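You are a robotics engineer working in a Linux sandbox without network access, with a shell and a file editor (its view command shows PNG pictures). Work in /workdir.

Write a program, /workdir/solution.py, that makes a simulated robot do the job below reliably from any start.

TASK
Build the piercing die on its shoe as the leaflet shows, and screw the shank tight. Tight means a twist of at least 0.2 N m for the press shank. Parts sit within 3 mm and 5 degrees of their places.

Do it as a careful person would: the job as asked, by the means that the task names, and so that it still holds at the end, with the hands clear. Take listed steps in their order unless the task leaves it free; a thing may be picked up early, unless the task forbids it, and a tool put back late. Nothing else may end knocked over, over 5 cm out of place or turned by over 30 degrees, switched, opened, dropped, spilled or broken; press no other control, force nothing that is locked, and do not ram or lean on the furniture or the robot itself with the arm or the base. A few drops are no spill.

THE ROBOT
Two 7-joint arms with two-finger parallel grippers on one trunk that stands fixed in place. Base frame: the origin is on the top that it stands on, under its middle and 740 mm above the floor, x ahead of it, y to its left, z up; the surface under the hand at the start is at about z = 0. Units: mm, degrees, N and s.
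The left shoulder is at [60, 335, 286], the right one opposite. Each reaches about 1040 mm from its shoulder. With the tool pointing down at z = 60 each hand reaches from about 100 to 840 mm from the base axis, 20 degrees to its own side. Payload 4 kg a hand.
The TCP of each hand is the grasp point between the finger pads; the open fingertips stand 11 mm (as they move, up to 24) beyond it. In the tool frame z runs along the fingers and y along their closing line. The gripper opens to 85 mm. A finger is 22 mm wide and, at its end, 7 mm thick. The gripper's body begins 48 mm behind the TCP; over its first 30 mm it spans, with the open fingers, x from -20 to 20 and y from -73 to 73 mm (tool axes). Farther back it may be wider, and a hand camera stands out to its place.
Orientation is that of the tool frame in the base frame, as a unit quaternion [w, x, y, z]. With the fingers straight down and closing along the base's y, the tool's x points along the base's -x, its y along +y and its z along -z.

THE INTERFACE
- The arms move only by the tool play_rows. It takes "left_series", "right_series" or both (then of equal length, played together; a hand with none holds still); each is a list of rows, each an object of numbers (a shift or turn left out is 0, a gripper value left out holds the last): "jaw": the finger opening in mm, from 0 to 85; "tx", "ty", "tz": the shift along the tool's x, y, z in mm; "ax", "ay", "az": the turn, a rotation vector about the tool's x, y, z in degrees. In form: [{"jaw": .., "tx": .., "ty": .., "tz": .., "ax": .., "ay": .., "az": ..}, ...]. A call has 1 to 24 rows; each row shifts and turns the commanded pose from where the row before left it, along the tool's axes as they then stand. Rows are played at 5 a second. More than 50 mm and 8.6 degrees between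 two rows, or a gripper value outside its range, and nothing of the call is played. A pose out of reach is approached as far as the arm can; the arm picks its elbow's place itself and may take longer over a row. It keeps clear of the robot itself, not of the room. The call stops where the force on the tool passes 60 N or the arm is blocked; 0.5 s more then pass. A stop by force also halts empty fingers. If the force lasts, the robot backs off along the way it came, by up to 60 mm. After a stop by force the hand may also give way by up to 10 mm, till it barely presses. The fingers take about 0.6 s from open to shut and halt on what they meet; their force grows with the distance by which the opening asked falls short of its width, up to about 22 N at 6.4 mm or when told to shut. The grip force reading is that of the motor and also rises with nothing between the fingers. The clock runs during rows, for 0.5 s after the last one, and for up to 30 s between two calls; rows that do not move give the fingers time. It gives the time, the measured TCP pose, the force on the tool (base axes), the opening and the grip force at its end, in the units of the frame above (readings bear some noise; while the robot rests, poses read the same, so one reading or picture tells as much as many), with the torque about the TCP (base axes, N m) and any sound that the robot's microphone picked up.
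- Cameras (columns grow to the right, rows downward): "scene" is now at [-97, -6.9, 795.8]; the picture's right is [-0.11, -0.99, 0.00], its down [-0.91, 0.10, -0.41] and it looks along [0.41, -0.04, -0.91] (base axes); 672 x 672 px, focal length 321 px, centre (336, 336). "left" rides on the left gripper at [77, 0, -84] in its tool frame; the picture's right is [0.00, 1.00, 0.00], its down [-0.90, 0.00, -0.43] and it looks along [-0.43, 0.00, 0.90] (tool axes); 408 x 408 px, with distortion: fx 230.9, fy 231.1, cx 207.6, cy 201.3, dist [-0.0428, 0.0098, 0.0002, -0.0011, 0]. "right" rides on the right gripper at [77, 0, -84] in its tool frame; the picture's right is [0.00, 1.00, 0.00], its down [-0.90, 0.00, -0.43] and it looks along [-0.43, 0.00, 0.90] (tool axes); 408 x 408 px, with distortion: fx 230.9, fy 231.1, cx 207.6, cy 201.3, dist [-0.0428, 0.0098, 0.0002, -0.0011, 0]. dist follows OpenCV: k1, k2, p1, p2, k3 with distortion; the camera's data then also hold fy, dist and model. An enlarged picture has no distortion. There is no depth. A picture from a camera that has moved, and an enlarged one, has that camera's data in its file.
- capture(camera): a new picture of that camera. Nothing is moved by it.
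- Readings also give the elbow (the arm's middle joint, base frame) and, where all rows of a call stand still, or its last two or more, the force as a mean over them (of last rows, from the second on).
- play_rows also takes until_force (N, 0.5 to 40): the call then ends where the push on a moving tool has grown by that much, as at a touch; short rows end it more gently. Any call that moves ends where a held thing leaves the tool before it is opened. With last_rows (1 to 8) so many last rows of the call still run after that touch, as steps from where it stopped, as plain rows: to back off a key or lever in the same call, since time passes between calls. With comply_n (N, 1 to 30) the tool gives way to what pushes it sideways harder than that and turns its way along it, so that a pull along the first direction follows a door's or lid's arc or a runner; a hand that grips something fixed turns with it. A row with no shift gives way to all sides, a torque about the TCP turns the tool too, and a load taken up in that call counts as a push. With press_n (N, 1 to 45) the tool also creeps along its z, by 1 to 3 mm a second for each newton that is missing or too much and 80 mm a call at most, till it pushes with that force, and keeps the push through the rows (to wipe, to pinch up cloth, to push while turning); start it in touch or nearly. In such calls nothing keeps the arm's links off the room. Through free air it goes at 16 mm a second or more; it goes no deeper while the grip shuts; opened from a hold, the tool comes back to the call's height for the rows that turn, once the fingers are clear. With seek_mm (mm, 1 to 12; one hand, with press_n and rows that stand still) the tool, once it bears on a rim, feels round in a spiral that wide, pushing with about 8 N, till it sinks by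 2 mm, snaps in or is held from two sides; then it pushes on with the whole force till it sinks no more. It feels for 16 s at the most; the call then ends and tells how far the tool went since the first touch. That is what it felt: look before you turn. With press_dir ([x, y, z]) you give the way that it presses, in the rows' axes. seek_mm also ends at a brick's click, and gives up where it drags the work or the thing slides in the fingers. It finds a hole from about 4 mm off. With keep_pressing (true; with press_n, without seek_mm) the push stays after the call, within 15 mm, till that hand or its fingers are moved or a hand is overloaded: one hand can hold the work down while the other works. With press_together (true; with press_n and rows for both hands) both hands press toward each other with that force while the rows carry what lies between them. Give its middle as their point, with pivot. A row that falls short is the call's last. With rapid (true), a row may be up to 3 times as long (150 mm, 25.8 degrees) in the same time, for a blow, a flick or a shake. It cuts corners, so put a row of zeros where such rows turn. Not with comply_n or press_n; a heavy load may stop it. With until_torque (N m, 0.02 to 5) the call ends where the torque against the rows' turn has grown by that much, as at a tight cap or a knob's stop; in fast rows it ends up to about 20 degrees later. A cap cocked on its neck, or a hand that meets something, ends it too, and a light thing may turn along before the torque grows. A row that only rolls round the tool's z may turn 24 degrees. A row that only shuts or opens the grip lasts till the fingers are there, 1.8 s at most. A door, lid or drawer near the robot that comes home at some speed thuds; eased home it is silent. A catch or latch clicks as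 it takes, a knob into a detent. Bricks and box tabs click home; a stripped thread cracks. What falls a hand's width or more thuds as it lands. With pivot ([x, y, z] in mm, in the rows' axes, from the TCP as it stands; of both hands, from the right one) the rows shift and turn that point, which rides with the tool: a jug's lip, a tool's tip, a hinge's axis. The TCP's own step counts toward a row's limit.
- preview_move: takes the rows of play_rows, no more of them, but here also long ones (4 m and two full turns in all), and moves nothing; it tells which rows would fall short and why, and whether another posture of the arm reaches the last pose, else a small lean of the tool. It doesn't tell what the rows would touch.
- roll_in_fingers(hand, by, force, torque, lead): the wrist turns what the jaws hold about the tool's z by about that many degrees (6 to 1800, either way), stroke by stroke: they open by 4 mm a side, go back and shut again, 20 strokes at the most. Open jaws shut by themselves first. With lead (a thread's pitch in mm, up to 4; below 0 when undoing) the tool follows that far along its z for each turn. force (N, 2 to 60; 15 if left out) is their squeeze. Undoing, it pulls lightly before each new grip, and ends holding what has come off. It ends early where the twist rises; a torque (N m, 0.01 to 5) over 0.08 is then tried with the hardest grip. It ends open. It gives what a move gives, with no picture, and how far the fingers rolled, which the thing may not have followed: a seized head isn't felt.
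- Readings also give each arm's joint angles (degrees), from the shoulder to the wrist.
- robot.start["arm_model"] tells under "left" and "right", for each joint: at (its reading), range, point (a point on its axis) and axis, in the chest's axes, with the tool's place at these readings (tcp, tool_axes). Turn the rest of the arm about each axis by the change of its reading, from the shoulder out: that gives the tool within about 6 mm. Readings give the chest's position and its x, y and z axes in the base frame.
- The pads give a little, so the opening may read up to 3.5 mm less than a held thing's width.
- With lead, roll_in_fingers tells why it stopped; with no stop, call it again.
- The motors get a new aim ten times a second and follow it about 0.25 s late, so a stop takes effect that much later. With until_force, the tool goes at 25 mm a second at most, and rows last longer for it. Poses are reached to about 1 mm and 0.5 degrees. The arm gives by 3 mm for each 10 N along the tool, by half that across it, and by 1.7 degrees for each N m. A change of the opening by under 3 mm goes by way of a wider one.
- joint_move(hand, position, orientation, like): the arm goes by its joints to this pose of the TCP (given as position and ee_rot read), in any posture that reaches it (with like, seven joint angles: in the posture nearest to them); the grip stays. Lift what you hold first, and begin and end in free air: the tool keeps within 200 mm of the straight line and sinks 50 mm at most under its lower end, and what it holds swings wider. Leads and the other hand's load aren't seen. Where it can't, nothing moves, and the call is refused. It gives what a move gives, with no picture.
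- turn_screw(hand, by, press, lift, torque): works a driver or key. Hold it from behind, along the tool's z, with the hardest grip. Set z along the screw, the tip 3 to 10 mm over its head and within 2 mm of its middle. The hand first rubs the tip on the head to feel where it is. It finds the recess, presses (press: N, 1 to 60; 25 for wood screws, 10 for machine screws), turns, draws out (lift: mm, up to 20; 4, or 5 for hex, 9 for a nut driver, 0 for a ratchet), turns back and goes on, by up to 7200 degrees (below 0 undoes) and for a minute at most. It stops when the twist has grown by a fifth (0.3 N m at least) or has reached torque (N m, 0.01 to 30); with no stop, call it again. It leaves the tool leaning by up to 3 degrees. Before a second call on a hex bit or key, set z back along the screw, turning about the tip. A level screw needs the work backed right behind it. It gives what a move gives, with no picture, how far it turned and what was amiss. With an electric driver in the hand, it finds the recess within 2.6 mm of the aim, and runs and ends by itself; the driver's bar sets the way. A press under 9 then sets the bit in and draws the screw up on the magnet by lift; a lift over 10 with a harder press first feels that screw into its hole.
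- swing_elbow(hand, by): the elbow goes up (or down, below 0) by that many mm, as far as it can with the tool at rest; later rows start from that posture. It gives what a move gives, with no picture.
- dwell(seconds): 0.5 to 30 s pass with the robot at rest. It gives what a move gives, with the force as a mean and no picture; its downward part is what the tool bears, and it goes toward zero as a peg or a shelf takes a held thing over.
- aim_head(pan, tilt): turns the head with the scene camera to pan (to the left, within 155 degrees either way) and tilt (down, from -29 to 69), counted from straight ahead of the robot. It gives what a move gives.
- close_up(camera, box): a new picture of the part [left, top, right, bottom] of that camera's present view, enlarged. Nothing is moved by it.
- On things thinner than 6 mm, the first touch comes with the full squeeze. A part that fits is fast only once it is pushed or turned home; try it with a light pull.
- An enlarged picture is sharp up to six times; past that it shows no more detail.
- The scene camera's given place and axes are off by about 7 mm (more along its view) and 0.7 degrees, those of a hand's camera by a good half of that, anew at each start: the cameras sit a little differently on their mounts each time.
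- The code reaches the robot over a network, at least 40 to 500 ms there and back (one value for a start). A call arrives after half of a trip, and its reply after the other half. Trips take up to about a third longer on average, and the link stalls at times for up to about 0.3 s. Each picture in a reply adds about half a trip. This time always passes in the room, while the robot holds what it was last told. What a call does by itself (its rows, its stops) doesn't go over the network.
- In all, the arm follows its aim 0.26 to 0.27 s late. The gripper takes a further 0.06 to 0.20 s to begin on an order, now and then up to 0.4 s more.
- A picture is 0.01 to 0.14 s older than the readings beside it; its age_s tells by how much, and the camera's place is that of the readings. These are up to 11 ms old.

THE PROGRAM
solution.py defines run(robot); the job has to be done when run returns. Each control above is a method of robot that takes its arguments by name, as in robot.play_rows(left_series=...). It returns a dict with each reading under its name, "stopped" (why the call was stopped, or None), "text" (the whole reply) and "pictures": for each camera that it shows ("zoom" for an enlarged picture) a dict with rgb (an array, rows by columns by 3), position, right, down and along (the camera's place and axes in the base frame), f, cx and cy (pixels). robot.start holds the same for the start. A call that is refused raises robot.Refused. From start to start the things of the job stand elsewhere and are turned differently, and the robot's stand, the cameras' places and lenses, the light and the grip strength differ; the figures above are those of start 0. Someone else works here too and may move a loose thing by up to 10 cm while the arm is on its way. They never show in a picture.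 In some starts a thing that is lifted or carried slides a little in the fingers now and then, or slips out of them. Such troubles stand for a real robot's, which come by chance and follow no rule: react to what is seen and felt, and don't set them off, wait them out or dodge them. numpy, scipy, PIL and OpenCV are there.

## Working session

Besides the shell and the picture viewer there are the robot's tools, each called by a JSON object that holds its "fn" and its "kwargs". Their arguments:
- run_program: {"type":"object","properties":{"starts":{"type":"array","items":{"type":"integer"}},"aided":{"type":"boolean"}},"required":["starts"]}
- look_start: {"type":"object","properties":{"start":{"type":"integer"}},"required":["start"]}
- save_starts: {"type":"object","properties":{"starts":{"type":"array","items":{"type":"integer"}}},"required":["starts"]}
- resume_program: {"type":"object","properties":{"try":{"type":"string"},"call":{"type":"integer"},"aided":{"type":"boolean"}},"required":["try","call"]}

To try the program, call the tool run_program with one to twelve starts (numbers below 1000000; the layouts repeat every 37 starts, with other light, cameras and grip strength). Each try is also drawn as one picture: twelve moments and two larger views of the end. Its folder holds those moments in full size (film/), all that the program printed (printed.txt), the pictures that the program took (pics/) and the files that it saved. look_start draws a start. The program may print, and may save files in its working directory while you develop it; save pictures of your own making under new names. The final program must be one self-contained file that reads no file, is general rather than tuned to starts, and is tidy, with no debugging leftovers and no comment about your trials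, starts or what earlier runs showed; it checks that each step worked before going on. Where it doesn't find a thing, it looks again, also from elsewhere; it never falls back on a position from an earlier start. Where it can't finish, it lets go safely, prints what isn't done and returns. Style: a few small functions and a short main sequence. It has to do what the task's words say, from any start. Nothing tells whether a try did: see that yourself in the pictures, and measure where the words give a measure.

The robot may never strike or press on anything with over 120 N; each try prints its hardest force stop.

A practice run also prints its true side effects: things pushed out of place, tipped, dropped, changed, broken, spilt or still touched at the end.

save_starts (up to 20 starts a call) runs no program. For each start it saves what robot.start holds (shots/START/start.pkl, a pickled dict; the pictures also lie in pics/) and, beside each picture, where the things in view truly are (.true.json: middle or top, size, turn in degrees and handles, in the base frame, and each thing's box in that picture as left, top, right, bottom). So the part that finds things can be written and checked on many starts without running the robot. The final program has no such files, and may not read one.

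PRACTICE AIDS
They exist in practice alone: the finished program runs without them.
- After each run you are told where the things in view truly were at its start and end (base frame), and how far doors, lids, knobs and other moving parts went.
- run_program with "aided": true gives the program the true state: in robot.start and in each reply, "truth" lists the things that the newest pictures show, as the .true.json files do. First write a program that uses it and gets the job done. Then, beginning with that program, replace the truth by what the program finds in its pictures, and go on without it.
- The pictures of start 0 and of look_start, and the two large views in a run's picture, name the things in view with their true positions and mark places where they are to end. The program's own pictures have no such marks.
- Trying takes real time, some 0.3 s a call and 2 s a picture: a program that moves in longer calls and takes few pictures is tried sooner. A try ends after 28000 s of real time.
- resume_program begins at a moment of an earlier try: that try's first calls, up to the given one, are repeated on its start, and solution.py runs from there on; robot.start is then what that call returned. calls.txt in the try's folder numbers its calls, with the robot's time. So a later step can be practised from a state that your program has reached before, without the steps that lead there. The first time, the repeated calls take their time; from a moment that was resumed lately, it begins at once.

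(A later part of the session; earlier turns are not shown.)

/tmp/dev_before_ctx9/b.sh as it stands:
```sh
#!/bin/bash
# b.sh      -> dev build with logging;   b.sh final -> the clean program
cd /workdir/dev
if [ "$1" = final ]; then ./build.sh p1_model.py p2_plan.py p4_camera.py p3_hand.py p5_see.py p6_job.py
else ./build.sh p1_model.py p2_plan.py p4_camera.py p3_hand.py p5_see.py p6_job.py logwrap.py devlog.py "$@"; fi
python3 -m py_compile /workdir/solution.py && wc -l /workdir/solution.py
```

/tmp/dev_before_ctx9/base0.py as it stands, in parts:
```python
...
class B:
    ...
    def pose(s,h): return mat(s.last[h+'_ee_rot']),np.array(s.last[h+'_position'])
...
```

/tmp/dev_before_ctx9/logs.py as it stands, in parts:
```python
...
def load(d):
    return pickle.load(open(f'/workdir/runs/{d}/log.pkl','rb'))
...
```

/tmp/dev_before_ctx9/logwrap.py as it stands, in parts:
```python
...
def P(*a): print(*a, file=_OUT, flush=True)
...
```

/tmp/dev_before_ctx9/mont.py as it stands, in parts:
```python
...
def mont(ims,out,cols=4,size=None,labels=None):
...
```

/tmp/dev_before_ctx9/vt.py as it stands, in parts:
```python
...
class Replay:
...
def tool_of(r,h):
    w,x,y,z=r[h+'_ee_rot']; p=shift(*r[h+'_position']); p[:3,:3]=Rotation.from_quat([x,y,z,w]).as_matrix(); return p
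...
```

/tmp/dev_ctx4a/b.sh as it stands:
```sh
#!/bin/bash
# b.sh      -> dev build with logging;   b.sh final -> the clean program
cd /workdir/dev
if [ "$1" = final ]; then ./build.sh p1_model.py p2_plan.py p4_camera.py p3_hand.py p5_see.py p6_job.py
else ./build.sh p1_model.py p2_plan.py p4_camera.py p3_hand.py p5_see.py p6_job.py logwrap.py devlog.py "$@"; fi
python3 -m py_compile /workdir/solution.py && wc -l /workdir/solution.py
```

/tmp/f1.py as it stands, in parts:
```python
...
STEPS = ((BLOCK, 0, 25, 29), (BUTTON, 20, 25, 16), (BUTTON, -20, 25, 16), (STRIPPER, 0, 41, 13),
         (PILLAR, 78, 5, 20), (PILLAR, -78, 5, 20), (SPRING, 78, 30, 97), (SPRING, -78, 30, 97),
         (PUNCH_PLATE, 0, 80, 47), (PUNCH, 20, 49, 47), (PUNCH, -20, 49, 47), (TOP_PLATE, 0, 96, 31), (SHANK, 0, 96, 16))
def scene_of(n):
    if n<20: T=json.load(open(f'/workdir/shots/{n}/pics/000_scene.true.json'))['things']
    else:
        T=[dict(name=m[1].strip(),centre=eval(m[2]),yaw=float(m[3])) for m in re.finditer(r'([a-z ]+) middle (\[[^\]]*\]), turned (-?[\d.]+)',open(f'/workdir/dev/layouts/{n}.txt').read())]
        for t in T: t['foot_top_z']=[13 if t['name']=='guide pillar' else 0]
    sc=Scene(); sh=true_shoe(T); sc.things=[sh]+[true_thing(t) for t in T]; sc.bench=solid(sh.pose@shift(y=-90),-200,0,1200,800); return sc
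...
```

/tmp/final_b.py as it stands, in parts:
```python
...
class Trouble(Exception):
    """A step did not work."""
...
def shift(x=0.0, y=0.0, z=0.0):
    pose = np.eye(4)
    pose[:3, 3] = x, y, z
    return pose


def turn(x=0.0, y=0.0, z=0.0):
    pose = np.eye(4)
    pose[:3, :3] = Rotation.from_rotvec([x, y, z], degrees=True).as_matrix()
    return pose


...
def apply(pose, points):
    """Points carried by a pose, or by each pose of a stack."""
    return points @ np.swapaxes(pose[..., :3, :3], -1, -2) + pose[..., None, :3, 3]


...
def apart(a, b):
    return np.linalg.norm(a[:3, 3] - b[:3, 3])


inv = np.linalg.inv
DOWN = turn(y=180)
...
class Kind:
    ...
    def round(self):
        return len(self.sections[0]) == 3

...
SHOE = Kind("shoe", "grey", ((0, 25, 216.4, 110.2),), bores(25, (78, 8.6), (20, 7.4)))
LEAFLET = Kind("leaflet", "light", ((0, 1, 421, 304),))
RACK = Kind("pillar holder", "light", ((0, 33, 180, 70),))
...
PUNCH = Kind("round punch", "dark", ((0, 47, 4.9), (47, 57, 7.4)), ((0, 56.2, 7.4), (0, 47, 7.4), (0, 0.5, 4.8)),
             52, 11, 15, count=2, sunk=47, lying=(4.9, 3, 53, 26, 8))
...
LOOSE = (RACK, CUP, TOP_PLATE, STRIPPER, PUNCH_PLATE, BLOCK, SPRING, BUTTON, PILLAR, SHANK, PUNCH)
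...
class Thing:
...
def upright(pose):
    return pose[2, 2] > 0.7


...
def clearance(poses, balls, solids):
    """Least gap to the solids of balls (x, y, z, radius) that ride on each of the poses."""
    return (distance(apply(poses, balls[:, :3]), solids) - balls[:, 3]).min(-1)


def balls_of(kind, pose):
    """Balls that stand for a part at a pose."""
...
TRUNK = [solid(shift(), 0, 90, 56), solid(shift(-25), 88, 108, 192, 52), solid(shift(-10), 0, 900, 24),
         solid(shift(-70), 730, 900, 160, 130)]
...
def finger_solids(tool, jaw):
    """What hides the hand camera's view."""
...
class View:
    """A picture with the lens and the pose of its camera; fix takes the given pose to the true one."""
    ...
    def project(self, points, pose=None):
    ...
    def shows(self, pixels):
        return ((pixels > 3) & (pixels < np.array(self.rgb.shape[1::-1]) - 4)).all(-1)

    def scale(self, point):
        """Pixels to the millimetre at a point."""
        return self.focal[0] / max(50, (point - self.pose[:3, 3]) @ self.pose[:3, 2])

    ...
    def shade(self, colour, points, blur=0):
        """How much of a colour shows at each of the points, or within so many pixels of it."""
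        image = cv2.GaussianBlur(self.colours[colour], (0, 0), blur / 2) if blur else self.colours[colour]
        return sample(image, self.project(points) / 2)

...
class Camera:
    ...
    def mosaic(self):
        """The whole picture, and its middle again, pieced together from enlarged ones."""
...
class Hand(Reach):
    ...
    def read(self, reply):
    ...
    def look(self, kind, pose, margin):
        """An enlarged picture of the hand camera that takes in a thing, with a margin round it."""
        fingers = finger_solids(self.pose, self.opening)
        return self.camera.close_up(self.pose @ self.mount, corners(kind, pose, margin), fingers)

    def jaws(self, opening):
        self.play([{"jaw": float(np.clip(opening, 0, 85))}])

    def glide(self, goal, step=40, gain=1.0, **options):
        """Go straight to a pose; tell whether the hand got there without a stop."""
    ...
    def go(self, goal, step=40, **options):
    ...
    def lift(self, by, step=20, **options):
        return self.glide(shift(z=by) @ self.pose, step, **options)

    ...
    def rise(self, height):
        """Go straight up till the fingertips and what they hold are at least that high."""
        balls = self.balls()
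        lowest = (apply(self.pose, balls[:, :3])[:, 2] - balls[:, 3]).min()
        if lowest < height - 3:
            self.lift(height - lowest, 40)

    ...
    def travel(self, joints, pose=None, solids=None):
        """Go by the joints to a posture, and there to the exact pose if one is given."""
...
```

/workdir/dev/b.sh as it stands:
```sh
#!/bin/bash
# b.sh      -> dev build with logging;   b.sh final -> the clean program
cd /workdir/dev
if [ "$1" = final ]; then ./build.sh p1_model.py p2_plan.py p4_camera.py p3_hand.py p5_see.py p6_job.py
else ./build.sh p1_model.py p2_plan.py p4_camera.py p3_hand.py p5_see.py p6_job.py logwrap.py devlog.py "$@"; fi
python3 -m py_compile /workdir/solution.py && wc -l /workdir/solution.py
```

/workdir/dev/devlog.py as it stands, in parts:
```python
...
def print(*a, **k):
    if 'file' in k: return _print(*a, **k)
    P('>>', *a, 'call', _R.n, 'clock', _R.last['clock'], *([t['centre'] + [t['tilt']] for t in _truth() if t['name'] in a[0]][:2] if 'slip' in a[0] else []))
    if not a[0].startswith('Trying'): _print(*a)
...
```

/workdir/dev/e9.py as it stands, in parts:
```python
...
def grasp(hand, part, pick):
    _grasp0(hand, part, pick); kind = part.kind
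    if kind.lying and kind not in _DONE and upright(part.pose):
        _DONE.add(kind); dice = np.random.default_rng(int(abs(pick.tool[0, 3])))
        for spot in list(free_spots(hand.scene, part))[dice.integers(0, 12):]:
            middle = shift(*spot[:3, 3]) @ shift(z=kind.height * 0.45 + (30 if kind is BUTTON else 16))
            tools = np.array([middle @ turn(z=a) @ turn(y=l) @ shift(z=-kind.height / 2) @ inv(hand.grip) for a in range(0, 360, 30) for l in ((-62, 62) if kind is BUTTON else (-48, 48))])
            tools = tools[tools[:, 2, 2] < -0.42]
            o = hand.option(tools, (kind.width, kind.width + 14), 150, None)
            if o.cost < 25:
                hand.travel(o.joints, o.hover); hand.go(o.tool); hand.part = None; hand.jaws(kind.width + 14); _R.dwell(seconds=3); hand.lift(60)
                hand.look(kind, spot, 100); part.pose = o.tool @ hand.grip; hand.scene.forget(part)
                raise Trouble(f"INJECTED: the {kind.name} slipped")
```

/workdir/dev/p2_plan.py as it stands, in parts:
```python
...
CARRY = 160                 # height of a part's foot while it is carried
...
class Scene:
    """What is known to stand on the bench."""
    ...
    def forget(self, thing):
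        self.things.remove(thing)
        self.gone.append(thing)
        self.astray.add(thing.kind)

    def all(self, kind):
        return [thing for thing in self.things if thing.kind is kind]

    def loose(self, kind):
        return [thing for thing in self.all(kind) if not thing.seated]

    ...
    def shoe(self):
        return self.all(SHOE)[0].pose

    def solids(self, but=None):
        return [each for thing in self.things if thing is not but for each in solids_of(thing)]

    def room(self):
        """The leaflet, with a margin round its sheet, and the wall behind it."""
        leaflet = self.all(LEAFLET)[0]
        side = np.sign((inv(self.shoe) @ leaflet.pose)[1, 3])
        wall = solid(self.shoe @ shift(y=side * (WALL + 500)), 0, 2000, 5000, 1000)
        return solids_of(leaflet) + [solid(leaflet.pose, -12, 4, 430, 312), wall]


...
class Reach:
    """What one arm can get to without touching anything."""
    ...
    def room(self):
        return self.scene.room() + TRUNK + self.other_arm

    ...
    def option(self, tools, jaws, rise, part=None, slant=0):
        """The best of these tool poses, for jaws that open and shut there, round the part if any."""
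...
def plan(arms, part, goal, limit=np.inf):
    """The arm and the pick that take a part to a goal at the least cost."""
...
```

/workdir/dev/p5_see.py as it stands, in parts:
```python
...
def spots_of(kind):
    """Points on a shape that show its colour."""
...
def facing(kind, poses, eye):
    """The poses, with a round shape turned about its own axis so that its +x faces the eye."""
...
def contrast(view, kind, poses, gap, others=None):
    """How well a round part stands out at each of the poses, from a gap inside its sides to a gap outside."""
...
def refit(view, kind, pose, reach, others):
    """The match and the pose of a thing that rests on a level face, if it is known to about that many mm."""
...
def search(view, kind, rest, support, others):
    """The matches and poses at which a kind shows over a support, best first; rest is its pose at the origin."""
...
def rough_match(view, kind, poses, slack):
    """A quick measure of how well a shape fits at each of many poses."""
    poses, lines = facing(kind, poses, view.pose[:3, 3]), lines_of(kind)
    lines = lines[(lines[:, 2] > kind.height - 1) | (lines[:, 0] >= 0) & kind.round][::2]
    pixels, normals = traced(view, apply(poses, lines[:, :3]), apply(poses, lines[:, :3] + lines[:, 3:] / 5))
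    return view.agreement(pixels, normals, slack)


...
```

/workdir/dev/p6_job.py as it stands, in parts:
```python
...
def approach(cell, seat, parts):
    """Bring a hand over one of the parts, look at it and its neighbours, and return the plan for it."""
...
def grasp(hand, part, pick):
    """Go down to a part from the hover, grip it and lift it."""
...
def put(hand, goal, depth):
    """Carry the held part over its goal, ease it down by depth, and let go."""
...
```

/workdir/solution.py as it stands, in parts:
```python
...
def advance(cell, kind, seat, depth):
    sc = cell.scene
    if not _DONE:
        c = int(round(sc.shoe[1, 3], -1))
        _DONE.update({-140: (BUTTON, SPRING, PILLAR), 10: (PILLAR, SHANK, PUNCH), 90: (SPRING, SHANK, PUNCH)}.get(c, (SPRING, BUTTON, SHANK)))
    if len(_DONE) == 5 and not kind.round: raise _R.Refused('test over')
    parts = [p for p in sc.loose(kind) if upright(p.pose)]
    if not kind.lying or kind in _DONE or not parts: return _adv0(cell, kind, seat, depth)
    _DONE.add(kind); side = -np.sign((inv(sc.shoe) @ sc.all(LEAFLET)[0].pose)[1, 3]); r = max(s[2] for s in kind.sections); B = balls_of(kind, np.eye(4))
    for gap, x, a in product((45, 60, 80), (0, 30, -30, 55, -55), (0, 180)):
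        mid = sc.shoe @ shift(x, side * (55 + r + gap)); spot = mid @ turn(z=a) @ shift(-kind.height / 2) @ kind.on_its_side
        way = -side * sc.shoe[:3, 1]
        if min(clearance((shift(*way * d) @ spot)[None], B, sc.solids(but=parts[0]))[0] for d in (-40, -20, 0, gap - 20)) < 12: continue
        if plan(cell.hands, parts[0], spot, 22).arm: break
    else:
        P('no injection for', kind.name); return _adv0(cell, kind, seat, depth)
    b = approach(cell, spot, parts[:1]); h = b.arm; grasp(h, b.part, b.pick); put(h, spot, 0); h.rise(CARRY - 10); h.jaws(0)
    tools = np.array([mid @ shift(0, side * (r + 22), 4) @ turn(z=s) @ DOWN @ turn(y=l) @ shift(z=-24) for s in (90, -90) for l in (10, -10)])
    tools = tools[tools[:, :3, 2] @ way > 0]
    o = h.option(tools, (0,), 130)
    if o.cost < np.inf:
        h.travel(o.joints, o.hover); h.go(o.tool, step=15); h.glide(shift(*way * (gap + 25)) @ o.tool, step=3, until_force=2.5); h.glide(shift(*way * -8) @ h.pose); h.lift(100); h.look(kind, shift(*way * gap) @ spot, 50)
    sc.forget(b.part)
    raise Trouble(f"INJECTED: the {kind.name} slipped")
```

```bash
cd /workdir; export OMP_NUM_THREADS=1
cat > dev/e11.py <<'E'


# ---- practice experiment: lay round parts against the shoe, then let the job recover them
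def _spot(arms, sc, part):
    kind = part.kind; r = max(s[2] for s in kind.sections); B = balls_of(kind, np.eye(4)); front = -np.sign((inv(sc.shoe) @ sc.all(LEAFLET)[0].pose)[1, 3])
    for (wall, half, side), gap, x, a in product([(sc.shoe, 55, front)] + [(t.pose, 35, s) for t in sc.all(RACK) for s in (1, -1)], (45, 70), (0, 45, -45), (0, 180)):
        mid = wall @ shift(x, side * (half + r + gap)); spot = mid @ turn(z=a) @ shift(-kind.height / 2) @ kind.on_its_side; way = -side * wall[:3, 1]
        if min(clearance((shift(*way * d) @ spot)[None], B, sc.solids(but=part) + sc.room())[0] for d in (-45, -20, 0, gap - 20)) < 12: continue
        for spin in range(0, 360, 60):
            goal = spot @ turn(z=spin)
            if plan(arms, part, goal, 20).arm: return mid, goal, way, side, gap, r
_adv0 = advance; _DONE = set()
def advance(cell, kind, seat, depth):
    sc = cell.scene
    parts = [p for p in sc.loose(kind) if upright(p.pose)]
    if not kind.lying or kind in _DONE or len(parts) != 1: return _adv0(cell, kind, seat, depth)
    _DONE.add(kind); s = _spot(cell.hands, sc, parts[0])
    if not s:
        P('no injection for', kind.name); return _adv0(cell, kind, seat, depth)
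    mid, spot, way, side, gap, r = s
    b = approach(cell, spot, parts[:1]); h = b.arm; grasp(h, b.part, b.pick); put(h, spot, 0); h.rise(CARRY - 10); h.jaws(0)
    tools = np.array([mid @ shift(0, side * (r + 22), 4) @ turn(z=s) @ DOWN @ turn(y=l) @ shift(z=-24) for s in (90, -90) for l in (10, -10)])
    tools = tools[tools[:, :3, 2] @ way > 0]
    o = h.option(tools, (0,), 130)
    if o.cost < np.inf:
        h.travel(o.joints, o.hover); h.go(o.tool, step=15); h.glide(shift(*way * (gap + 25)) @ o.tool, step=3, until_force=2); h.glide(shift(*way * -8) @ h.pose); h.lift(100); h.look(kind, shift(*way * gap) @ spot, 50)
    sc.forget(b.part)
    raise Trouble(f"INJECTED: the {kind.name} slipped")
E
cat > /tmp/f8.py <<'E'
src=open('/tmp/f1.py').read(); exec(src[:src.index("def solve")]); e=open('/workdir/dev/e11.py').read(); exec(e[:e.index('_adv0 =')])
for n in map(int,sys.argv[1:]):
  res=[]
  for i in (2,5,7,10,12):
    sc=scene_of(n); kind=STEPS[i][0]; arms=[Reach(1,sc),Reach(-1,sc)]
    for k,x2,z2,_ in STEPS[:i]:
        if sc.loose(k): p=sc.loose(k)[0]; p.pose=sc.shoe@shift(x2,0,z2); p.seated=True
    if not sc.loose(kind): continue
    t0=time.time(); s=_spot(arms,sc,sc.loose(kind)[0])
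    res.append('%s %s %.0fs'%(kind.name[-6:],s and ('shoe' if apart(s[0],sc.shoe)<160 else 'rack'),time.time()-t0))
  print(n,res,flush=True)
E
(timeout 200 python3 /tmp/f8.py 0 1 2 3 4 > /tmp/o7.txt 2>&1 &) ; timeout 200 python3 /tmp/f8.py 36 34 9 12 13; sleep 5; cat /tmp/o7.txt; dev/b.sh e11.py;  timeout 200 python3 dev/mock.py 3 300 | tail -5 | cut -c1-200
```

```text
36 ['button shoe 1s', 'pillar shoe 0s', 'spring shoe 1s', ' punch shoe 2s', ' shank shoe 2s']
34 ['button rack 4s', 'pillar rack 12s', 'spring shoe 4s', ' punch shoe 2s', ' shank shoe 2s']
9 ['button rack 13s', 'pillar rack 4s', 'spring None 39s', ' punch shoe 3s', ' shank shoe 2s']
12 ['button shoe 5s', 'pillar None 0s', 'spring None 14s', ' punch shoe 4s', ' shank shoe 0s']
13 ['button rack 28s', 'pillar rack 11s', 'spring shoe 7s', ' punch shoe 2s', ' shank shoe 2s']
0 ['button rack 3s', 'pillar rack 4s', 'spring shoe 2s', ' punch shoe 2s', ' shank shoe 2s']
1 ['button rack 15s', 'pillar rack 0s', 'spring shoe 7s', ' punch shoe 2s', ' shank shoe 7s']
2 ['button rack 5s', 'pillar rack 3s', 'spring shoe 0s', ' punch shoe 2s', ' shank None 49s']
1749 /workdir/solution.py
   seated m 0 err [-0. -0.  1.] 0 call 437
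   stop 441 roll_in_fingers the twist at the wrist rose to the torque asked for
   seated m 0 err [-0. -0. -9.] 0 call 443
>> The die is built and its shank is tight. call 443 clock 518
```

{"fn": "run_program", "kwargs": {"starts": [72,73,74,75], "aided": true}}

```text
start 72: the program ran to its end; ended at 1283 s after 686 calls; force stops 0; side effects: none; picture: runs/031_start72/film.png
truly, at the start (base frame, mm): guide pillar middle [414.0, 285.0, 74.0], turned -94.0 degrees; die button middle [194.0, 71.0, 8.0], turned -16.0 degrees; die spring middle [266.0, -128.0, 25.0], turned -157.0 degrees; round punch middle [433.0, -43.0, 29.0], turned 108.0 degrees; guide pillar middle [411.0, 240.0, 74.0], turned -94.0 degrees; die button middle [153.0, 37.0, 8.0], turned 110.0 degrees; die spring middle [260.0, 56.0, 25.0], turned 101.0 degrees; round punch middle [408.0, 64.0, 29.0], turned -117.0 degrees; die block middle [175.0, -89.0, 8.0], turned 8.0 degrees; stripper bridge middle [269.0, 168.0, 7.0], turned -81.0 degrees; punch plate middle [67.0, -192.0, 8.0], turned 168.0 degrees; top plate middle [334.0, -384.0, 8.0], turned -89.0 degrees; press shank middle [253.0, -358.0, 34.0], turned 147.0 degrees; leaflet middle [574.0, -90.0, 133.0], turned -90.0 degrees; pillar holder middle [410.0, 225.0, 17.0], turned -94.0 degrees; shank holder middle [425.0, -350.0, 17.0], turned -90.0 degrees
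truly, at the end (base frame, mm): guide pillar middle [340.0, -168.0, 66.0], turned -153.0 degrees; die spring middle [341.0, -168.0, 55.0], turned 61.0 degrees; round punch middle [340.0, -70.0, 78.0], turned 106.0 degrees; guide pillar middle [340.0, -12.0, 66.0], turned -64.0 degrees; die spring middle [340.0, -12.0, 55.0], turned 117.0 degrees; round punch middle [340.0, -110.0, 78.0], turned 53.0 degrees; die block middle [340.0, -90.0, 33.0], turned 90.0 degrees; stripper bridge middle [340.0, -90.0, 48.0], turned -90.0 degrees; punch plate middle [340.0, -90.0, 88.0], turned 90.0 degrees; top plate middle [340.0, -90.0, 104.0], turned -90.0 degrees; press shank middle [340.0, -90.0, 120.0], turned 31.0 degrees; leaflet middle [574.0, -90.0, 133.0], turned -90.0 degrees; shank holder middle [425.0, -350.0, 17.0], turned -90.0 degrees; pillar holder middle [410.0, 225.0, 17.0], turned -94.0 degrees
The die is built and its shank is tight.

start 73: the program ran to its end; ended at 952 s after 607 calls; force stops 0; side effects: none; picture: runs/031_start73/film.png
truly, at the start (base frame, mm): guide pillar middle [456.0, 324.0, 74.0], turned -97.0 degrees; die button middle [337.0, -183.0, 8.0], turned -7.0 degrees; die spring middle [273.0, 223.0, 25.0], turned 142.0 degrees; round punch middle [559.0, 266.0, 29.0], turned -51.0 degrees; guide pillar middle [450.0, 280.0, 74.0], turned -97.0 degrees; die button middle [142.0, 218.0, 8.0], turned -115.0 degrees; die spring middle [281.0, -314.0, 25.0], turned 130.0 degrees; round punch middle [493.0, 432.0, 29.0], turned 121.0 degrees; die block middle [201.0, 61.0, 8.0], turned 16.0 degrees; stripper bridge middle [283.0, 329.0, 7.0], turned 34.0 degrees; punch plate middle [97.0, -190.0, 8.0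], turned -4.0 degrees; top plate middle [367.0, -360.0, 8.0], turned 76.0 degrees; press shank middle [266.0, -224.0, 34.0], turned 138.0 degrees; pillar holder middle [448.0, 265.0, 17.0], turned -97.0 degrees; leaflet middle [624.0, 10.0, 133.0], turned -90.0 degrees; shank holder middle [475.0, -250.0, 17.0], turned -90.0 degrees
truly, at the end (base frame, mm): guide pillar middle [201.0, 81.0, 11.0], turned 164.0 degrees; die spring middle [273.0, 223.0, 25.0], turned 142.0 degrees; round punch middle [559.0, 266.0, 29.0], turned -51.0 degrees; guide pillar middle [390.0, 88.0, 66.0], turned -97.0 degrees; die spring middle [281.0, -314.0, 25.0], turned 130.0 degrees; round punch middle [493.0, 432.0, 29.0], turned 121.0 degrees; die block middle [390.0, 10.0, 33.0], turned -90.0 degrees; stripper bridge middle [390.0, 10.0, 48.0], turned 90.0 degrees; punch plate middle [97.0, -190.0, 8.0], turned -4.0 degrees; top plate middle [367.0, -360.0, 8.0], turned 76.0 degrees; press shank middle [266.0, -224.0, 34.0], turned 138.0 degrees; pillar holder middle [448.0, 265.0, 17.0], turned -97.0 degrees; leaflet middle [624.0, 10.0, 133.0], turned -90.0 degrees
Stopped: the guide pillar could not be seated. Not done: guide pillar, die spring, die spring, punch plate, round punch, round punch, top plate, press shank, tightening the shank

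start 74: the program ran to its end; ended at 1186 s after 762 calls; force stops 0; side effects: none; picture: runs/031_start74/film.png
truly, at the start (base frame, mm): guide pillar middle [412.0, 313.0, 74.0], turned -72.0 degrees; die button middle [304.0, 107.0, 8.0], turned -121.0 degrees; die spring middle [330.0, 161.0, 25.0], turned -26.0 degrees; round punch middle [488.0, -128.0, 29.0], turned 9.0 degrees; guide pillar middle [426.0, 270.0, 74.0], turned -72.0 degrees; die button middle [116.0, 76.0, 8.0], turned -37.0 degrees; die spring middle [157.0, -34.0, 25.0], turned -67.0 degrees; round punch middle [241.0, 49.0, 29.0], turned -157.0 degrees; die block middle [284.0, 267.0, 8.0], turned 177.0 degrees; stripper bridge middle [272.0, -38.0, 7.0], turned -91.0 degrees; punch plate middle [119.0, -150.0, 8.0], turned -140.0 degrees; top plate middle [285.0, -321.0, 8.0], turned -106.0 degrees; press shank middle [458.0, -369.0, 34.0], turned -85.0 degrees; shank holder middle [475.0, -300.0, 17.0], turned -90.0 degrees; pillar holder middle [430.0, 256.0, 17.0], turned -72.0 degrees; leaflet middle [624.0, -40.0, 133.0], turned -90.0 degrees
truly, at the end (base frame, mm): guide pillar middle [390.0, -118.0, 66.0], turned -27.0 degrees; die button middle [390.0, -20.0, 33.0], turned -106.0 degrees; die spring middle [390.0, 39.0, 55.0], turned -60.0 degrees; round punch middle [391.0, -20.0, 78.0], turned -25.0 degrees; guide pillar middle [390.0, 38.0, 66.0], turned -72.0 degrees; die spring middle [391.0, -117.0, 55.0], turned 15.0 degrees; round punch middle [329.0, -39.0, 6.0], turned 5.0 degrees; die block middle [390.0, -40.0, 33.0], turned 90.0 degrees; stripper bridge middle [390.0, -40.0, 48.0], turned -90.0 degrees; punch plate middle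 [391.0, -40.0, 88.0], turned -90.0 degrees; top plate middle [285.0, -321.0, 8.0], turned -106.0 degrees; press shank middle [458.0, -369.0, 34.0], turned -85.0 degrees; pillar holder middle [430.0, 256.0, 17.0], turned -72.0 degrees; leaflet middle [624.0, -40.0, 133.0], turned -90.0 degrees
Stopped: the round punch could not be seated. Not done: round punch, top plate, press shank, tightening the shank

start 75: the program ran to its end; ended at 1511 s after 847 calls; force stops 0; side effects: none; picture: runs/031_start75/film.png
truly, at the start (base frame, mm): guide pillar middle [413.0, 414.0, 74.0], turned -109.0 degrees; die button middle [222.0, 25.0, 8.0], turned 92.0 degrees; die spring middle [258.0, -149.0, 25.0], turned -28.0 degrees; round punch middle [308.0, 64.0, 29.0], turned -155.0 degrees; guide pillar middle [399.0, 371.0, 74.0], turned -109.0 degrees; die button middle [487.0, 57.0, 8.0], turned -163.0 degrees; die spring middle [241.0, 137.0, 25.0], turned -32.0 degrees; round punch middle [360.0, 168.0, 29.0], turned -161.0 degrees; die block middle [163.0, 219.0, 8.0], turned -93.0 degrees; stripper bridge middle [646.0, 355.0, 7.0], turned -93.0 degrees; punch plate middle [203.0, -284.0, 8.0], turned -62.0 degrees; top plate middle [334.0, -251.0, 8.0], turned -83.0 degrees; press shank middle [230.0, -94.0, 34.0], turned -3.0 degrees; leaflet middle [616.0, 47.0, 133.0], turned -91.0 degrees; pillar holder middle [394.0, 357.0, 17.0], turned -109.0 degrees; shank holder middle [475.0, -250.0, 17.0], turned -90.0 degrees
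truly, at the end (base frame, mm): guide pillar middle [390.0, -68.0, 66.0], turned -172.0 degrees; die spring middle [391.0, -68.0, 55.0], turned 87.0 degrees; guide pillar middle [390.0, 88.0, 66.0], turned -124.0 degrees; die button middle [390.0, 30.0, 33.0], turned 124.0 degrees; die spring middle [390.0, 88.0, 55.0], turned 1.0 degrees; round punch middle [390.0, -10.0, 78.0], turned -10.0 degrees; die block middle [390.0, 10.0, 33.0], turned -90.0 degrees; stripper bridge middle [390.0, 10.0, 48.0], turned -90.0 degrees; punch plate middle [390.0, 10.0, 88.0], turned -90.0 degrees; top plate middle [390.0, 9.0, 104.0], turned -90.0 degrees; press shank middle [316.0, 50.0, 14.0], turned -25.0 degrees; leaflet middle [616.0, 47.0, 133.0], turned -91.0 degrees; shank holder middle [475.0, -250.0, 17.0], turned -90.0 degrees; pillar holder middle [394.0, 357.0, 17.0], turned -109.0 degrees
Stopped: the press shank could not be seated. Not done: press shank, tightening the shank
```

```bash
cd /workdir; for s in 72 73 74 75; do echo == $s; grep -v "^   held\|^   OFF\|^FIND\|^  found\|^plan .* c[0-6] .*lean -\?[012]0\? *call" runs/031_start$s/out.txt | sed 's/>> Trying again: /!/; s/ clock [0-9.]*//; s/  */ /g; s/round //; s/die //; s/guide //; s/press //' | cut -c1-110 | tail -n +2 | awk '{k=$1 $2 $3 $4; if (c[k]++ < 4) print}'; done
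```

```text
== 72
plan button r c7 [163. 37. 29.] lean 40 call 119
!INJECTED: the button slipped. call 145 [341.0, -70.0, 33.0, 0] [204.0, -95.0, 10.0, 90]
 NEW button [ 203.6 -103.9 10. ] lying 85 err [ 0.3 -0.9 0. ] 90 call 153
 locate 12 button m 0.25 err [0.3 0.5 0. ] call 157
plan button r c12 [205. -82. 28.] lean 40 STAGE [170. -20. 0.] call 158
 locate 8 button m 0.25 err [0.6 0.3 0. ] call 160
 locate 4 button m 0.31 err [0.4 0.5 0. ] call 166
plan pillar l c13 [410. 293. 129.] lean -40 call 273
 locate 4 pillar m 0.55 err [ 0.3 -0.7 0. ] call 281
!INJECTED: the pillar slipped. call 297 [317.0, 231.0, 11.0, 93] [340.0, -12.0, 66.0, 0]
 NEW pillar [312.5 172. 15. ] lying 86 err [-0.6 1.7 0.4] 93 call 305
plan pillar l c10 [319. 260. 28.] lean 40 call 310
 pushed pillar -6.4
!the pillar is not in its seat. call 338
plan spring l c15 [ 257. -129. 49.] lean -40 call 383
!INJECTED: the spring slipped. call 409 [311.0, 234.0, 13.0, 90] [340.0, -13.0, 55.0, 0]
 NEW spring [312.2 259.8 13. ] lying -94 err [-0.4 0.8 0. ] 90 call 417
plan spring l c12 [311. 215. 27.] lean 40 call 422
 seated m 0.88 err [-0.5 -0.9 0. ] 180 call 447
plan punch plate l c9 [ 66. -192. 24.] lean 10 call 455
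plan punch r c12 [415. 53. 63.] lean 50 call 515
!INJECTED: the punch slipped. call 541 [340.0, -71.0, 78.0, 1] [233.0, -89.0, 7.0, 87]
 NEW punch [ 233.5 -118. 4.9] lying 90 err [ 0.7 -0.6 -0.6] 87 call 549
plan punch r c13 [233. -56. 28.] lean 40 call 554
plan shank r c10 [ 260. -346. 66.] lean 50 call 612
!INJECTED: the shank slipped. call 636 [227.0, -90.0, 14.0, 92]
 NEW shank [ 227.4 -125.7 14.9] lying 90 err [ 0.3 -1.7 -0.3] 92 call 644
plan shank r c9 [226. -57. 28.] lean -40 call 649
 stop 683 roll_in_fingers the twist at the wrist rose to the torque asked for
>> The is built and its shank is tight. call 685
== 73
plan button r c17 [149. 207. 28.] lean 50 call 121
 REFUSED joint_move it found no way there; nothing moved {'hand': '', 'position': array([474., -14., 261.]), '
!INJECTED: the button slipped. call 155 [390.0, 30.0, 33.0, 0] [325.0, 5.0, 9.0, 90]
 NEW button [325. -2.9 10. ] lying 93 err [-0.5 0. 1. ] 90 call 165
 locate 12 button m 0.28 err [0.5 0.9 1. ] call 170
plan button r c18 [319. 6. 29.] lean -0 STAGE [200. 20. 10.] call 171
 locate 8 button m 0.2 err [1.1 0.3 1. ] call 173
 locate 4 button m 0.26 err [1.3 0.6 1. ] call 179
 locate 12 button m 0.5 err [ 0.5 -0.6 1. ] call 202
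plan button l c12 [202. -1. 28.] lean -40 STAGE [200. 20. 0.] call 203
 locate 8 button m 0.36 err [ 0.6 -1. 1. ] call 206
 locate 4 button m 0.36 err [ 0.9 -2.4 1. ] call 213
!the stripper bridge is not where it was. call 269
 NEW stripper bridge [335.8 263.7 0. ] up err [-0.2 -0.3 -0. ] 0 call 278
plan pillar l c12 [451. 332. 129.] lean -40 call 340
 locate 4 pillar m 0.53 err [-0.9 1.2 0. ] call 348
!INJECTED: the pillar slipped. call 374 [318.0, 52.0, 11.0, 93] [390.0, 88.0, 66.0, 0]
 NEW pillar [313.2 112.6 15. ] lying -85 err [ 0.4 -0.1 0.4] 93 call 383
plan pillar r c8 [295. 127. 28.] lean 15 DRAG [ -36. -135.] call 389
 dragged err [-34.4 -95.7 0.4] call 396 yaw -85 -4.0
 GONE pillar [276.3 -23.1 15. ] err [-34.4 -95.7 0.4] call 403
!the pillar is not where it was. call 403
 NEW pillar [303.8 72. 15. ] lying -79 err [-0.5 0.3 0.4] 93 call 414
plan pillar r c9 [308. 94. 28.] lean -15 DRAG [-46. -19.] call 427
 dragged err [-46.9 -17.9 0.4] call 434 yaw -78 -4.0
 GONE pillar [256.7 53.8 15. ] err [-46.9 -17.9 0.4] call 442
!the pillar is not where it was. call 442
 NEW pillar [303.6 72. 15. ] lying -79 err [-0.4 0.3 0.4] 93 call 452
plan pillar r c9 [308. 94. 28.] lean -15 DRAG [-46. -19.] call 458
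 dragged err [-47.1 -17.6 0.4] call 465 yaw -78 -4.0
 GONE pillar [256.5 54. 15. ] err [-47.1 -17.6 0.4] call 473
!the pillar is not where it was. call 473
 NEW pillar [303.7 72. 15. ] lying -79 err [-0.4 0.3 0.4] 93 call 483
plan pillar r c9 [308. 94. 28.] lean -15 DRAG [-46. -19.] call 489
 dragged err [-46.9 -17.8 0.4] call 496 yaw -78 -4.0
 GONE pillar [256.7 53.8 15. ] err [-46.9 -17.8 0.4] call 504
!the pillar is not where it was. call 504
 NEW pillar [303.5 71.9 15. ] lying -79 err [-0.5 0.2 0.4] 93 call 514
plan pillar r c9 [308. 94. 28.] lean -15 DRAG [-46. -19.] call 520
 dragged err [-45.9 -17.9 0.4] call 527 yaw -78 -4.0
 GONE pillar [256.7 53.7 15. ] err [-45.9 -17.9 0.4] call 535
 NEW pillar [302.7 71.3 15. ] lying -78 err [ 0.1 -0.4 0.4] 93 call 545
 dragged err [-28.2 -4.5 0.4] call 558 yaw -78 16.0
 GONE pillar [256. 53.1 15. ] err [-28.2 -4.5 0.4] call 566
 NEW pillar [264.8 49.7 15. ] lying -58 err [0.2 0.2 0.4] 93 call 576
plan pillar l c9 [292. 7. 26.] lean -0 STAGE [200. 20. 15.] call 582
>> Stopped: the pillar could not be seated. Not done: guide pillar, spring, die spring, punch plate, punch, ro
== 74
 stop 79 play_rows stopped in row 2 (left hand): it sank and bears again, or is held from two sides; the comma
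 seek 79 ['the left tool went since the first touch: [0.0, 0.0, -0.6]', 'stopped in row 2 (left hand): it sank
no injection for button
 locate 4 stripper bridge m 0.91 err [1.8 0.9 0. ] call 154
plan pillar l c13 [408. 322. 129.] lean -40 call 203
 locate 8 pillar m 0.56 err [-0.3 0.6 0. ] call 205
 locate 4 pillar m 0.5 err [-0.5 0.7 0. ] call 211
!INJECTED: the pillar slipped. call 229 [328.0, 271.0, 11.0, 93] [390.0, 38.0, 66.0, 0]
 NEW pillar [347.8 214.5 15. ] lying 108 err [0.8 1.4 0.4] 93 call 237
plan pillar l c12 [319. 303. 26.] lean 50 call 242
 locate 8 pillar m 0.72 err [1. 1.7 0.4] call 244
 locate 4 pillar m 0.64 err [1.3 1.6 0.4] call 250
 pushed pillar -5.8
!the pillar is not in its seat. call 270
plan spring r c12 [170. -34. 47.] lean 50 call 313
!INJECTED: the spring slipped. call 347 [390.0, 39.0, 55.0, 0] [322.0, -39.0, 13.0, 90]
 NEW spring [321.9 -63.1 13. ] lying 89 err [0.1 0.9 0. ] 90 call 356
 locate 12 spring m 0.58 err [1.1 0.7 0. ] call 360
plan spring r c18 [316. -38. 23.] lean -0 STAGE [292. 188. 13.] call 361
 locate 8 spring m 0.52 err [1.3 0.8 0. ] call 363
plan spring l c12 [294. 146. 27.] lean 40 call 391
plan punch r c12 [246. 42. 64.] lean -40 call 486
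!INJECTED: the punch slipped. call 521 [391.0, -20.0, 78.0, 0] [329.0, -39.0, 6.0, 87]
 posture off 551 [-53. -0. -0. 122. -0. 58. -97.] [-14. 0. -13. -0. 0. -0. 0.]
 NEW punch [427.7 261.7 37.9] lying 108 err [ 28.1 308.8 -38.6] 0 call 555
 locate 12 punch m 0.41 err [ 28.7 311.7 -38.6] call 559
plan punch l c12 [410. 324. 61.] lean 40 call 560
 locate 8 punch m 0.45 err [ 28.5 312.4 -38.6] call 562
 locate 4 punch m 0.51 err [ 28.6 313.5 -38.6] call 568
!the jaws missed the punch. call 570
 locate 12 punch m 0.37 err [ 29. 311.6 -38.6] call 575
plan punch l c12 [410. 324. 61.] lean 40 call 576
 locate 8 punch m 0.46 err [ 28.5 312.4 -38.6] call 578
 locate 4 punch m 0.33 err [ 28.4 313.4 -38.6] call 584
!the jaws missed the punch. call 586
 locate 12 punch m 0.43 err [ 28.5 312.6 -38.6] call 591
plan punch l c12 [409. 325. 61.] lean 40 call 592
 locate 8 punch m 0.46 err [ 28.9 312.5 -38.6] call 594
 locate 4 punch m 0.48 err [ 28.4 313.4 -38.6] call 600
!the jaws missed the punch. call 602
 locate 12 punch m 0.42 err [ 28.4 311.5 -38.6] call 607
plan punch l c12 [409. 324. 61.] lean 40 call 608
 locate 8 punch m 0.46 err [ 28.5 312.6 -38.6] call 610
 locate 4 punch m 0.48 err [ 28.4 313.6 -38.6] call 616
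!the jaws missed the punch. call 618
>> Stopped: the punch could not be seated. Not done: round punch, top plate, shank, tightening the shank call 
== 75
plan button l c18 [227. 33. 29.] lean -40 call 121
 REFUSED joint_move it found no way there; nothing moved {'hand': '', 'position': array([317., 408., 176.]), '
 REFUSED joint_move it found no way there; nothing moved {'hand': '', 'position': array([317., 408., 176.]), '
!INJECTED: the button slipped. call 147 [313.0, 388.0, 10.0, 90] [390.0, 30.0, 33.0, 0]
 NEW button [315.7 396.3 10. ] lying -109 err [0. 0.7 0. ] 90 call 155
 locate 12 button m 0.37 err [-0.1 0.3 0. ] call 161
plan button r c11 [308. 373. 27.] lean 50 STAGE [240. 30. 0.] call 162
 locate 8 button m 0.24 err [0.3 0.4 0. ] call 165
 locate 4 button m 0.38 err [0.2 0.4 0. ] call 171
plan stripper bridge l c7 [646. 355. 24.] lean -0 call 223
plan pillar l c12 [409. 421. 129.] lean -40 call 282
 locate 8 pillar m 0.57 err None call 284
 locate 4 pillar m 0.56 err None call 290
!INJECTED: the pillar slipped. call 307
 NEW pillar [288.5 329.7 15. ] lying 72 err None None call 315
plan pillar l c8 [316. 415. 28.] lean 40 call 320
 pushed pillar -7.3
!the pillar is not in its seat. call 343
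plan spring r c16 [ 253. -141. 49.] lean -40 call 387
 locate 4 spring m -1 err None call 395
!INJECTED: the spring slipped. call 420
 NEW spring [321.5 -59.8 13. ] lying 90 err None None call 430
plan spring r c17 [315. -35. 23.] lean -0 STAGE [240. 170. 13.] call 443
plan spring r c11 [239. 127. 27.] lean 40 call 473
 REFUSED joint_move it found no way there; nothing moved {'hand': '', 'position': array([378., 88., 199.]), 'o
 REFUSED joint_move it found no way there; nothing moved {'hand': '', 'position': array([367., 109., 198.]), '
!the right arm finds no free way. call 485
plan punch plate l c7 [ 201. -279. 25.] lean 30 call 536
plan punch r c18 [351. 168. 64.] lean 40 call 599
!the hand cannot set the punch down as it holds it. call 611
plan shank l c11 [235. -86. 68.] lean -40 call 683
 locate 4 shank m 0.52 err None call 691
!INJECTED: the shank slipped. call 717
 NEW shank [330.4 82. 14.9] lying -113 err None None call 726
plan shank l c7 [300. -10. 29.] lean -30 DRAG [-41. 28.] call 732
 GONE shank [289.5 109.5 14.9] err None call 742
 NEW shank [330.1 81.4 14.9] lying -114 err None None call 742
!the shank is not where it was. call 742
plan shank l c7 [300. -10. 29.] lean -30 DRAG [-41. 28.] call 747
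 GONE shank [289. 109.1 14.9] err None call 757
 NEW shank [330.3 81.2 14.9] lying -114 err None None call 757
!the shank is not where it was. call 757
plan shank l c7 [300. -10. 29.] lean -30 DRAG [-41. 28.] call 762
 GONE shank [289.5 109.6 14.9] err None call 772
 NEW shank [330.4 81.3 14.9] lying -114 err None None call 772
!the shank is not where it was. call 772
plan shank l c7 [300. -10. 29.] lean -30 DRAG [-41. 28.] call 777
 GONE shank [289.5 109.4 14.9] err None call 787
 NEW shank [330.1 81.4 14.9] lying -114 err None None call 787
!the shank is not where it was. call 787
 GONE shank [289.6 109.4 14.9] err None call 802
 NEW shank [330.2 81.2 14.9] lying -114 err None None call 802
 GONE shank [290.6 109.6 14.9] err None call 817
 NEW shank [330.6 81.1 14.9] lying -114 err None None call 817
>> Stopped: the shank could not be seated. Not done: press shank, tightening the shank call 828
```

```bash
cd /workdir; export OMP_NUM_THREADS=1
cat > /tmp/h2.py <<'E'
exec(open('/workdir/dev/vt.py').read())
import os
K={k.name:k for k in LOOSE+(SHOE,LEAFLET)}
if not os.path.exists('/tmp/h2.pkl'):
    L=[e for e in load('031_start74') if e[2]]; fx={e[3]['hand']:e[3]['fix'] for e in L if e[3] and 'hand' in e[3]}; pickle.dump((L[515:560],fx),open('/tmp/h2.pkl','wb'))
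L,fx=pickle.load(open('/tmp/h2.pkl','rb')); tag=L[8][3]
sc=Scene(); sc.things=[Thing(K[n],p,s) for n,p,s in tag['things']]; sc.bench=tag['bench']; sc.astray={PUNCH}
V=[]; c=Camera(Replay([pic(e[2]) for e in L if e[2]['pictures'] and e[1].get('camera')=='scene'][:7]),'scene'); c.fix=tag['fix']; V.append(('head',c.mosaic()[1]))
for i,(n,k,r,t) in enumerate(L,516):
    if 'left_position' in r: last=r
    if n=='close_up' and k['camera']!='scene': h=k['camera']; V.append((i,View(pic(r),fx[h],finger_solids(tool_of(last,h),last[h+'_opening']))))
ims=[]; S=sc.solids()
for i,v in V:
    px=v.project(np.array([329,-39,6.]))
    if i==555: x,y=v.project(np.array([419,290,38.])).astype(int); ims.append(cv2.getRectSubPix(v.rgb,(160,160),(int(x),int(y)))); print('false',refit(v,PUNCH,shift(427.7,261.7,33)@turn(z=108)@PUNCH.on_its_side,4,S)[0])
    if not v.shows(px): continue
    T=[shift(329,-39)@turn(z=a)@shift(-28.5)@PUNCH.on_its_side for a in (92,-92)]; R=[refit(v,PUNCH,t,4,S) for t in T]; m,p=max(R,key=lambda r:r[0])
    f=search(v,PUNCH,PUNCH.on_its_side,sc.bench,S+TRUNK); top=apply(p,spots_of(PUNCH)).mean(0)[None]; s=v.scale(top[0])
    print(i,'scale %.1f'%s,['%.2f'%r[0] for r in R],'contrast %.2f'%contrast(v,PUNCH,p[None],3)[0],'shade',v.shade('dark',top,4*s),'%.2f'%v.shade('dark',top,22*s)[0],'rough %.2f'%rough_match(v,PUNCH,p[None],1.35*s)[0],'found',[(round(float(m),2),q[:2,3].round()) for m,q in f[:2]])
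    ims.append(cv2.getRectSubPix(v.rgb,(160,160),tuple(map(float,px))))
mont(ims,3,'/tmp/m.png',320)
E
python3 /tmp/h2.py
```

```text
head scale 1.4 ['0.21', '0.26'] contrast 0.00 shade [0.7] 0.61 rough 0.16 found [(0.23, array([374., 337.])), (0.16, array([390., 290.]))]
521 scale 2.3 ['0.41', '0.24'] contrast 0.57 shade [0.8] 0.11 rough 0.21 found [(0.49, array([339.,  27.])), (0.32, array([329., -67.]))]
535 scale 1.1 ['0.22', '0.15'] contrast 0.23 shade [0.9] 0.24 rough 0.20 found [(0.28, array([334., -66.])), (0.25, array([331.,  36.]))]
545 scale 0.7 ['0.00', '0.00'] contrast 0.00 shade [1.] 0.99 rough 0.07 found []
false 0.6217655764765148
```

View /tmp/m.png

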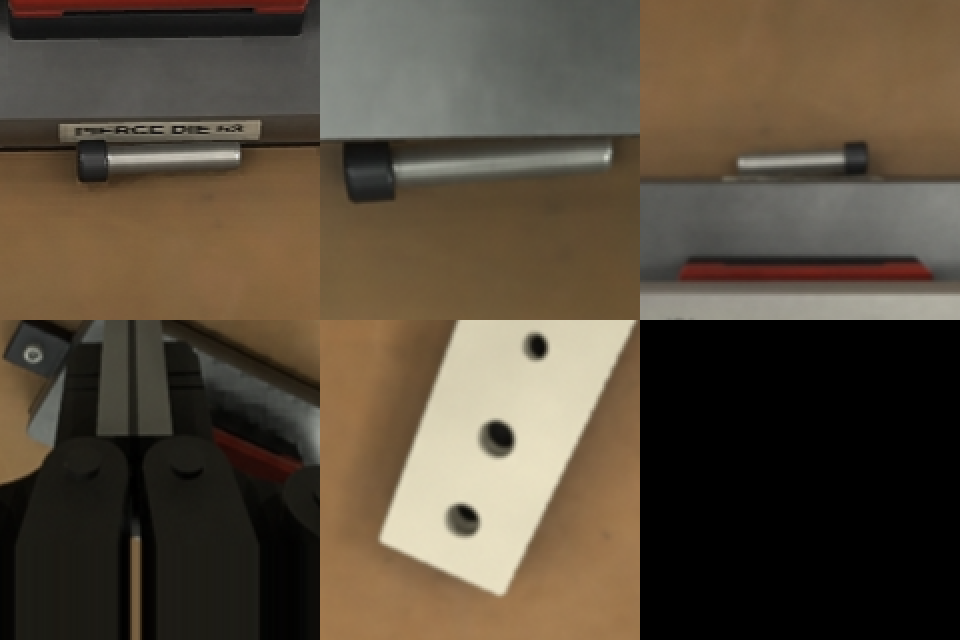

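```bash
cd /workdir; export OMP_NUM_THREADS=1
sed -e 's/ims.append(cv2.getRectSubPix(v.rgb,(160,160),tuple(map(float,px))))/ims+=[cv2.getRectSubPix(draw(v,PUNCH,q,others=S),(160,160),tuple(map(float,px))) for q in (T[0],p)]; print(p[:3,3],heading(p),match(v,PUNCH,T[0],S))/' -e 's/if i==555:/if 0:/' -e 's/if not v.shows(px)/if not v.shows(px) or i==545/' -e 's/mont(ims,3/mont(ims,6/; s/,320)$/,210)/' /tmp/h2.py > /tmp/h3.py; python3 /tmp/h3.py
```

```text
head scale 1.4 ['0.21', '0.26'] contrast 0.00 shade [0.7] 0.61 rough 0.16 found [(0.23, array([374., 337.])), (0.16, array([390., 290.]))]
[325.7 -10.    4.9] -77.20318675936383 0.1134282450931399
521 scale 2.3 ['0.41', '0.24'] contrast 0.57 shade [0.8] 0.11 rough 0.21 found [(0.49, array([339.,  27.])), (0.32, array([329., -67.]))]
[332.9 -66.9   4.9] 93.39365006273745 0.26775093461496224
535 scale 1.1 ['0.22', '0.15'] contrast 0.23 shade [0.9] 0.24 rough 0.20 found [(0.28, array([334., -66.])), (0.25, array([331.,  36.]))]
[327.4 -66.6   4.9] 89.11694477787357 0.12346965243272193
```

View /tmp/m.png

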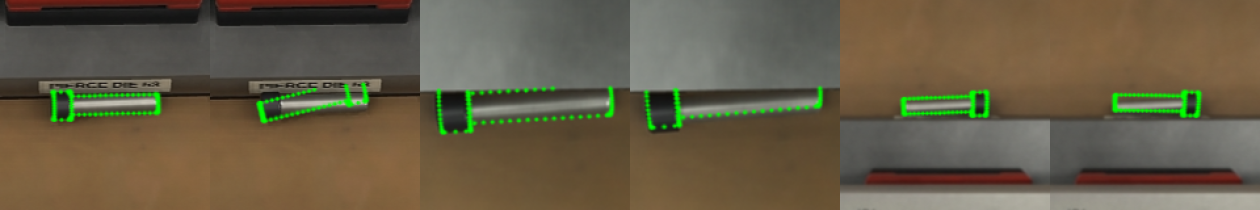

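```bash
cd /workdir; export OMP_NUM_THREADS=1
cat > /tmp/h4.py <<'E'
s=open('/tmp/h2.py').read(); exec(s[:s.index('ims=[]')]); S=sc.solids()
np.set_printoptions(precision=1,linewidth=250)
for i,v in V:
    if i not in('head',521,535): continue
    p=facing(PUNCH,(shift(329,-39)@turn(z=92)@shift(-28.5)@PUNCH.on_its_side)[None],v.pose[:3,3])[0]
    print(i)
    for z in (-4,10,30,52,61): print(z,(10*v.shade('wood',apply(p,np.array([(0,y,z) for y in range(-11,12)],float)))).round().astype(int))
E
python3 /tmp/h4.py
```

```text
head
-4 [10 10 10 10 10 10 10 10 10 10 10 10 10  8  7  5  1  0  0  0  0  0  0]
10 [10 10 10 10 10 10  7  3  0  0  0  0  0  0  0  0  0  0  0  0  0  0  0]
30 [10 10 10 10 10 10  8  1  0  0  0  0  0  0  0  0  0  0  0  0  0  0  0]
52 [10 10 10  9  6  0  0  0  0  0  0  0  0  0  0  0  0  0  0  0  0  0  0]
61 [10 10 10 10 10 10 10 10 10 10 10 10 10  9  9  8  6  2  0  0  0  0  0]
521
-4 [10 10 10 10 10 10 10 10 10 10 10 10 10 10  4  0  0  0  0  0  0  0  0]
10 [10 10 10 10 10 10  7  2  0  0  0  0  0  0  0  0  0  0  0  0  0  0  0]
30 [10 10 10 10 10 10  8  0  0  0  0  0  0  0  1  1  0  0  0  0  0  0  0]
52 [10 10 10  9  3  0  0  0  0  0  0  0  0  0  0  0  0  0  0  0  0  0  0]
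61 [10 10 10 10 10 10 10 10 10 10 10 10  8  7  7  8  6  1  0  0  0  0  0]
535
-4 [10 10 10 10 10 10 10 10 10 10 10 10 10 10 10  9  5  0  0  0  0  0  0]
10 [10 10 10 10 10  9  6  2  0  0  0  0  0  0  0  0  0  0  0  0  0  0  0]
30 [10 10 10 10 10  9  6  3  0  0  0  0  0  0  0  0  0  0  0  0  0  0  0]
52 [10 10 10  9  7  2  0  0  0  0  0  0  0  0  0  0  0  0  0  0  0  0  0]
61 [10 10 10 10 10 10 10 10  9  9  8  7  7  6  6  6  6  5  3  0  0  0  0]
```

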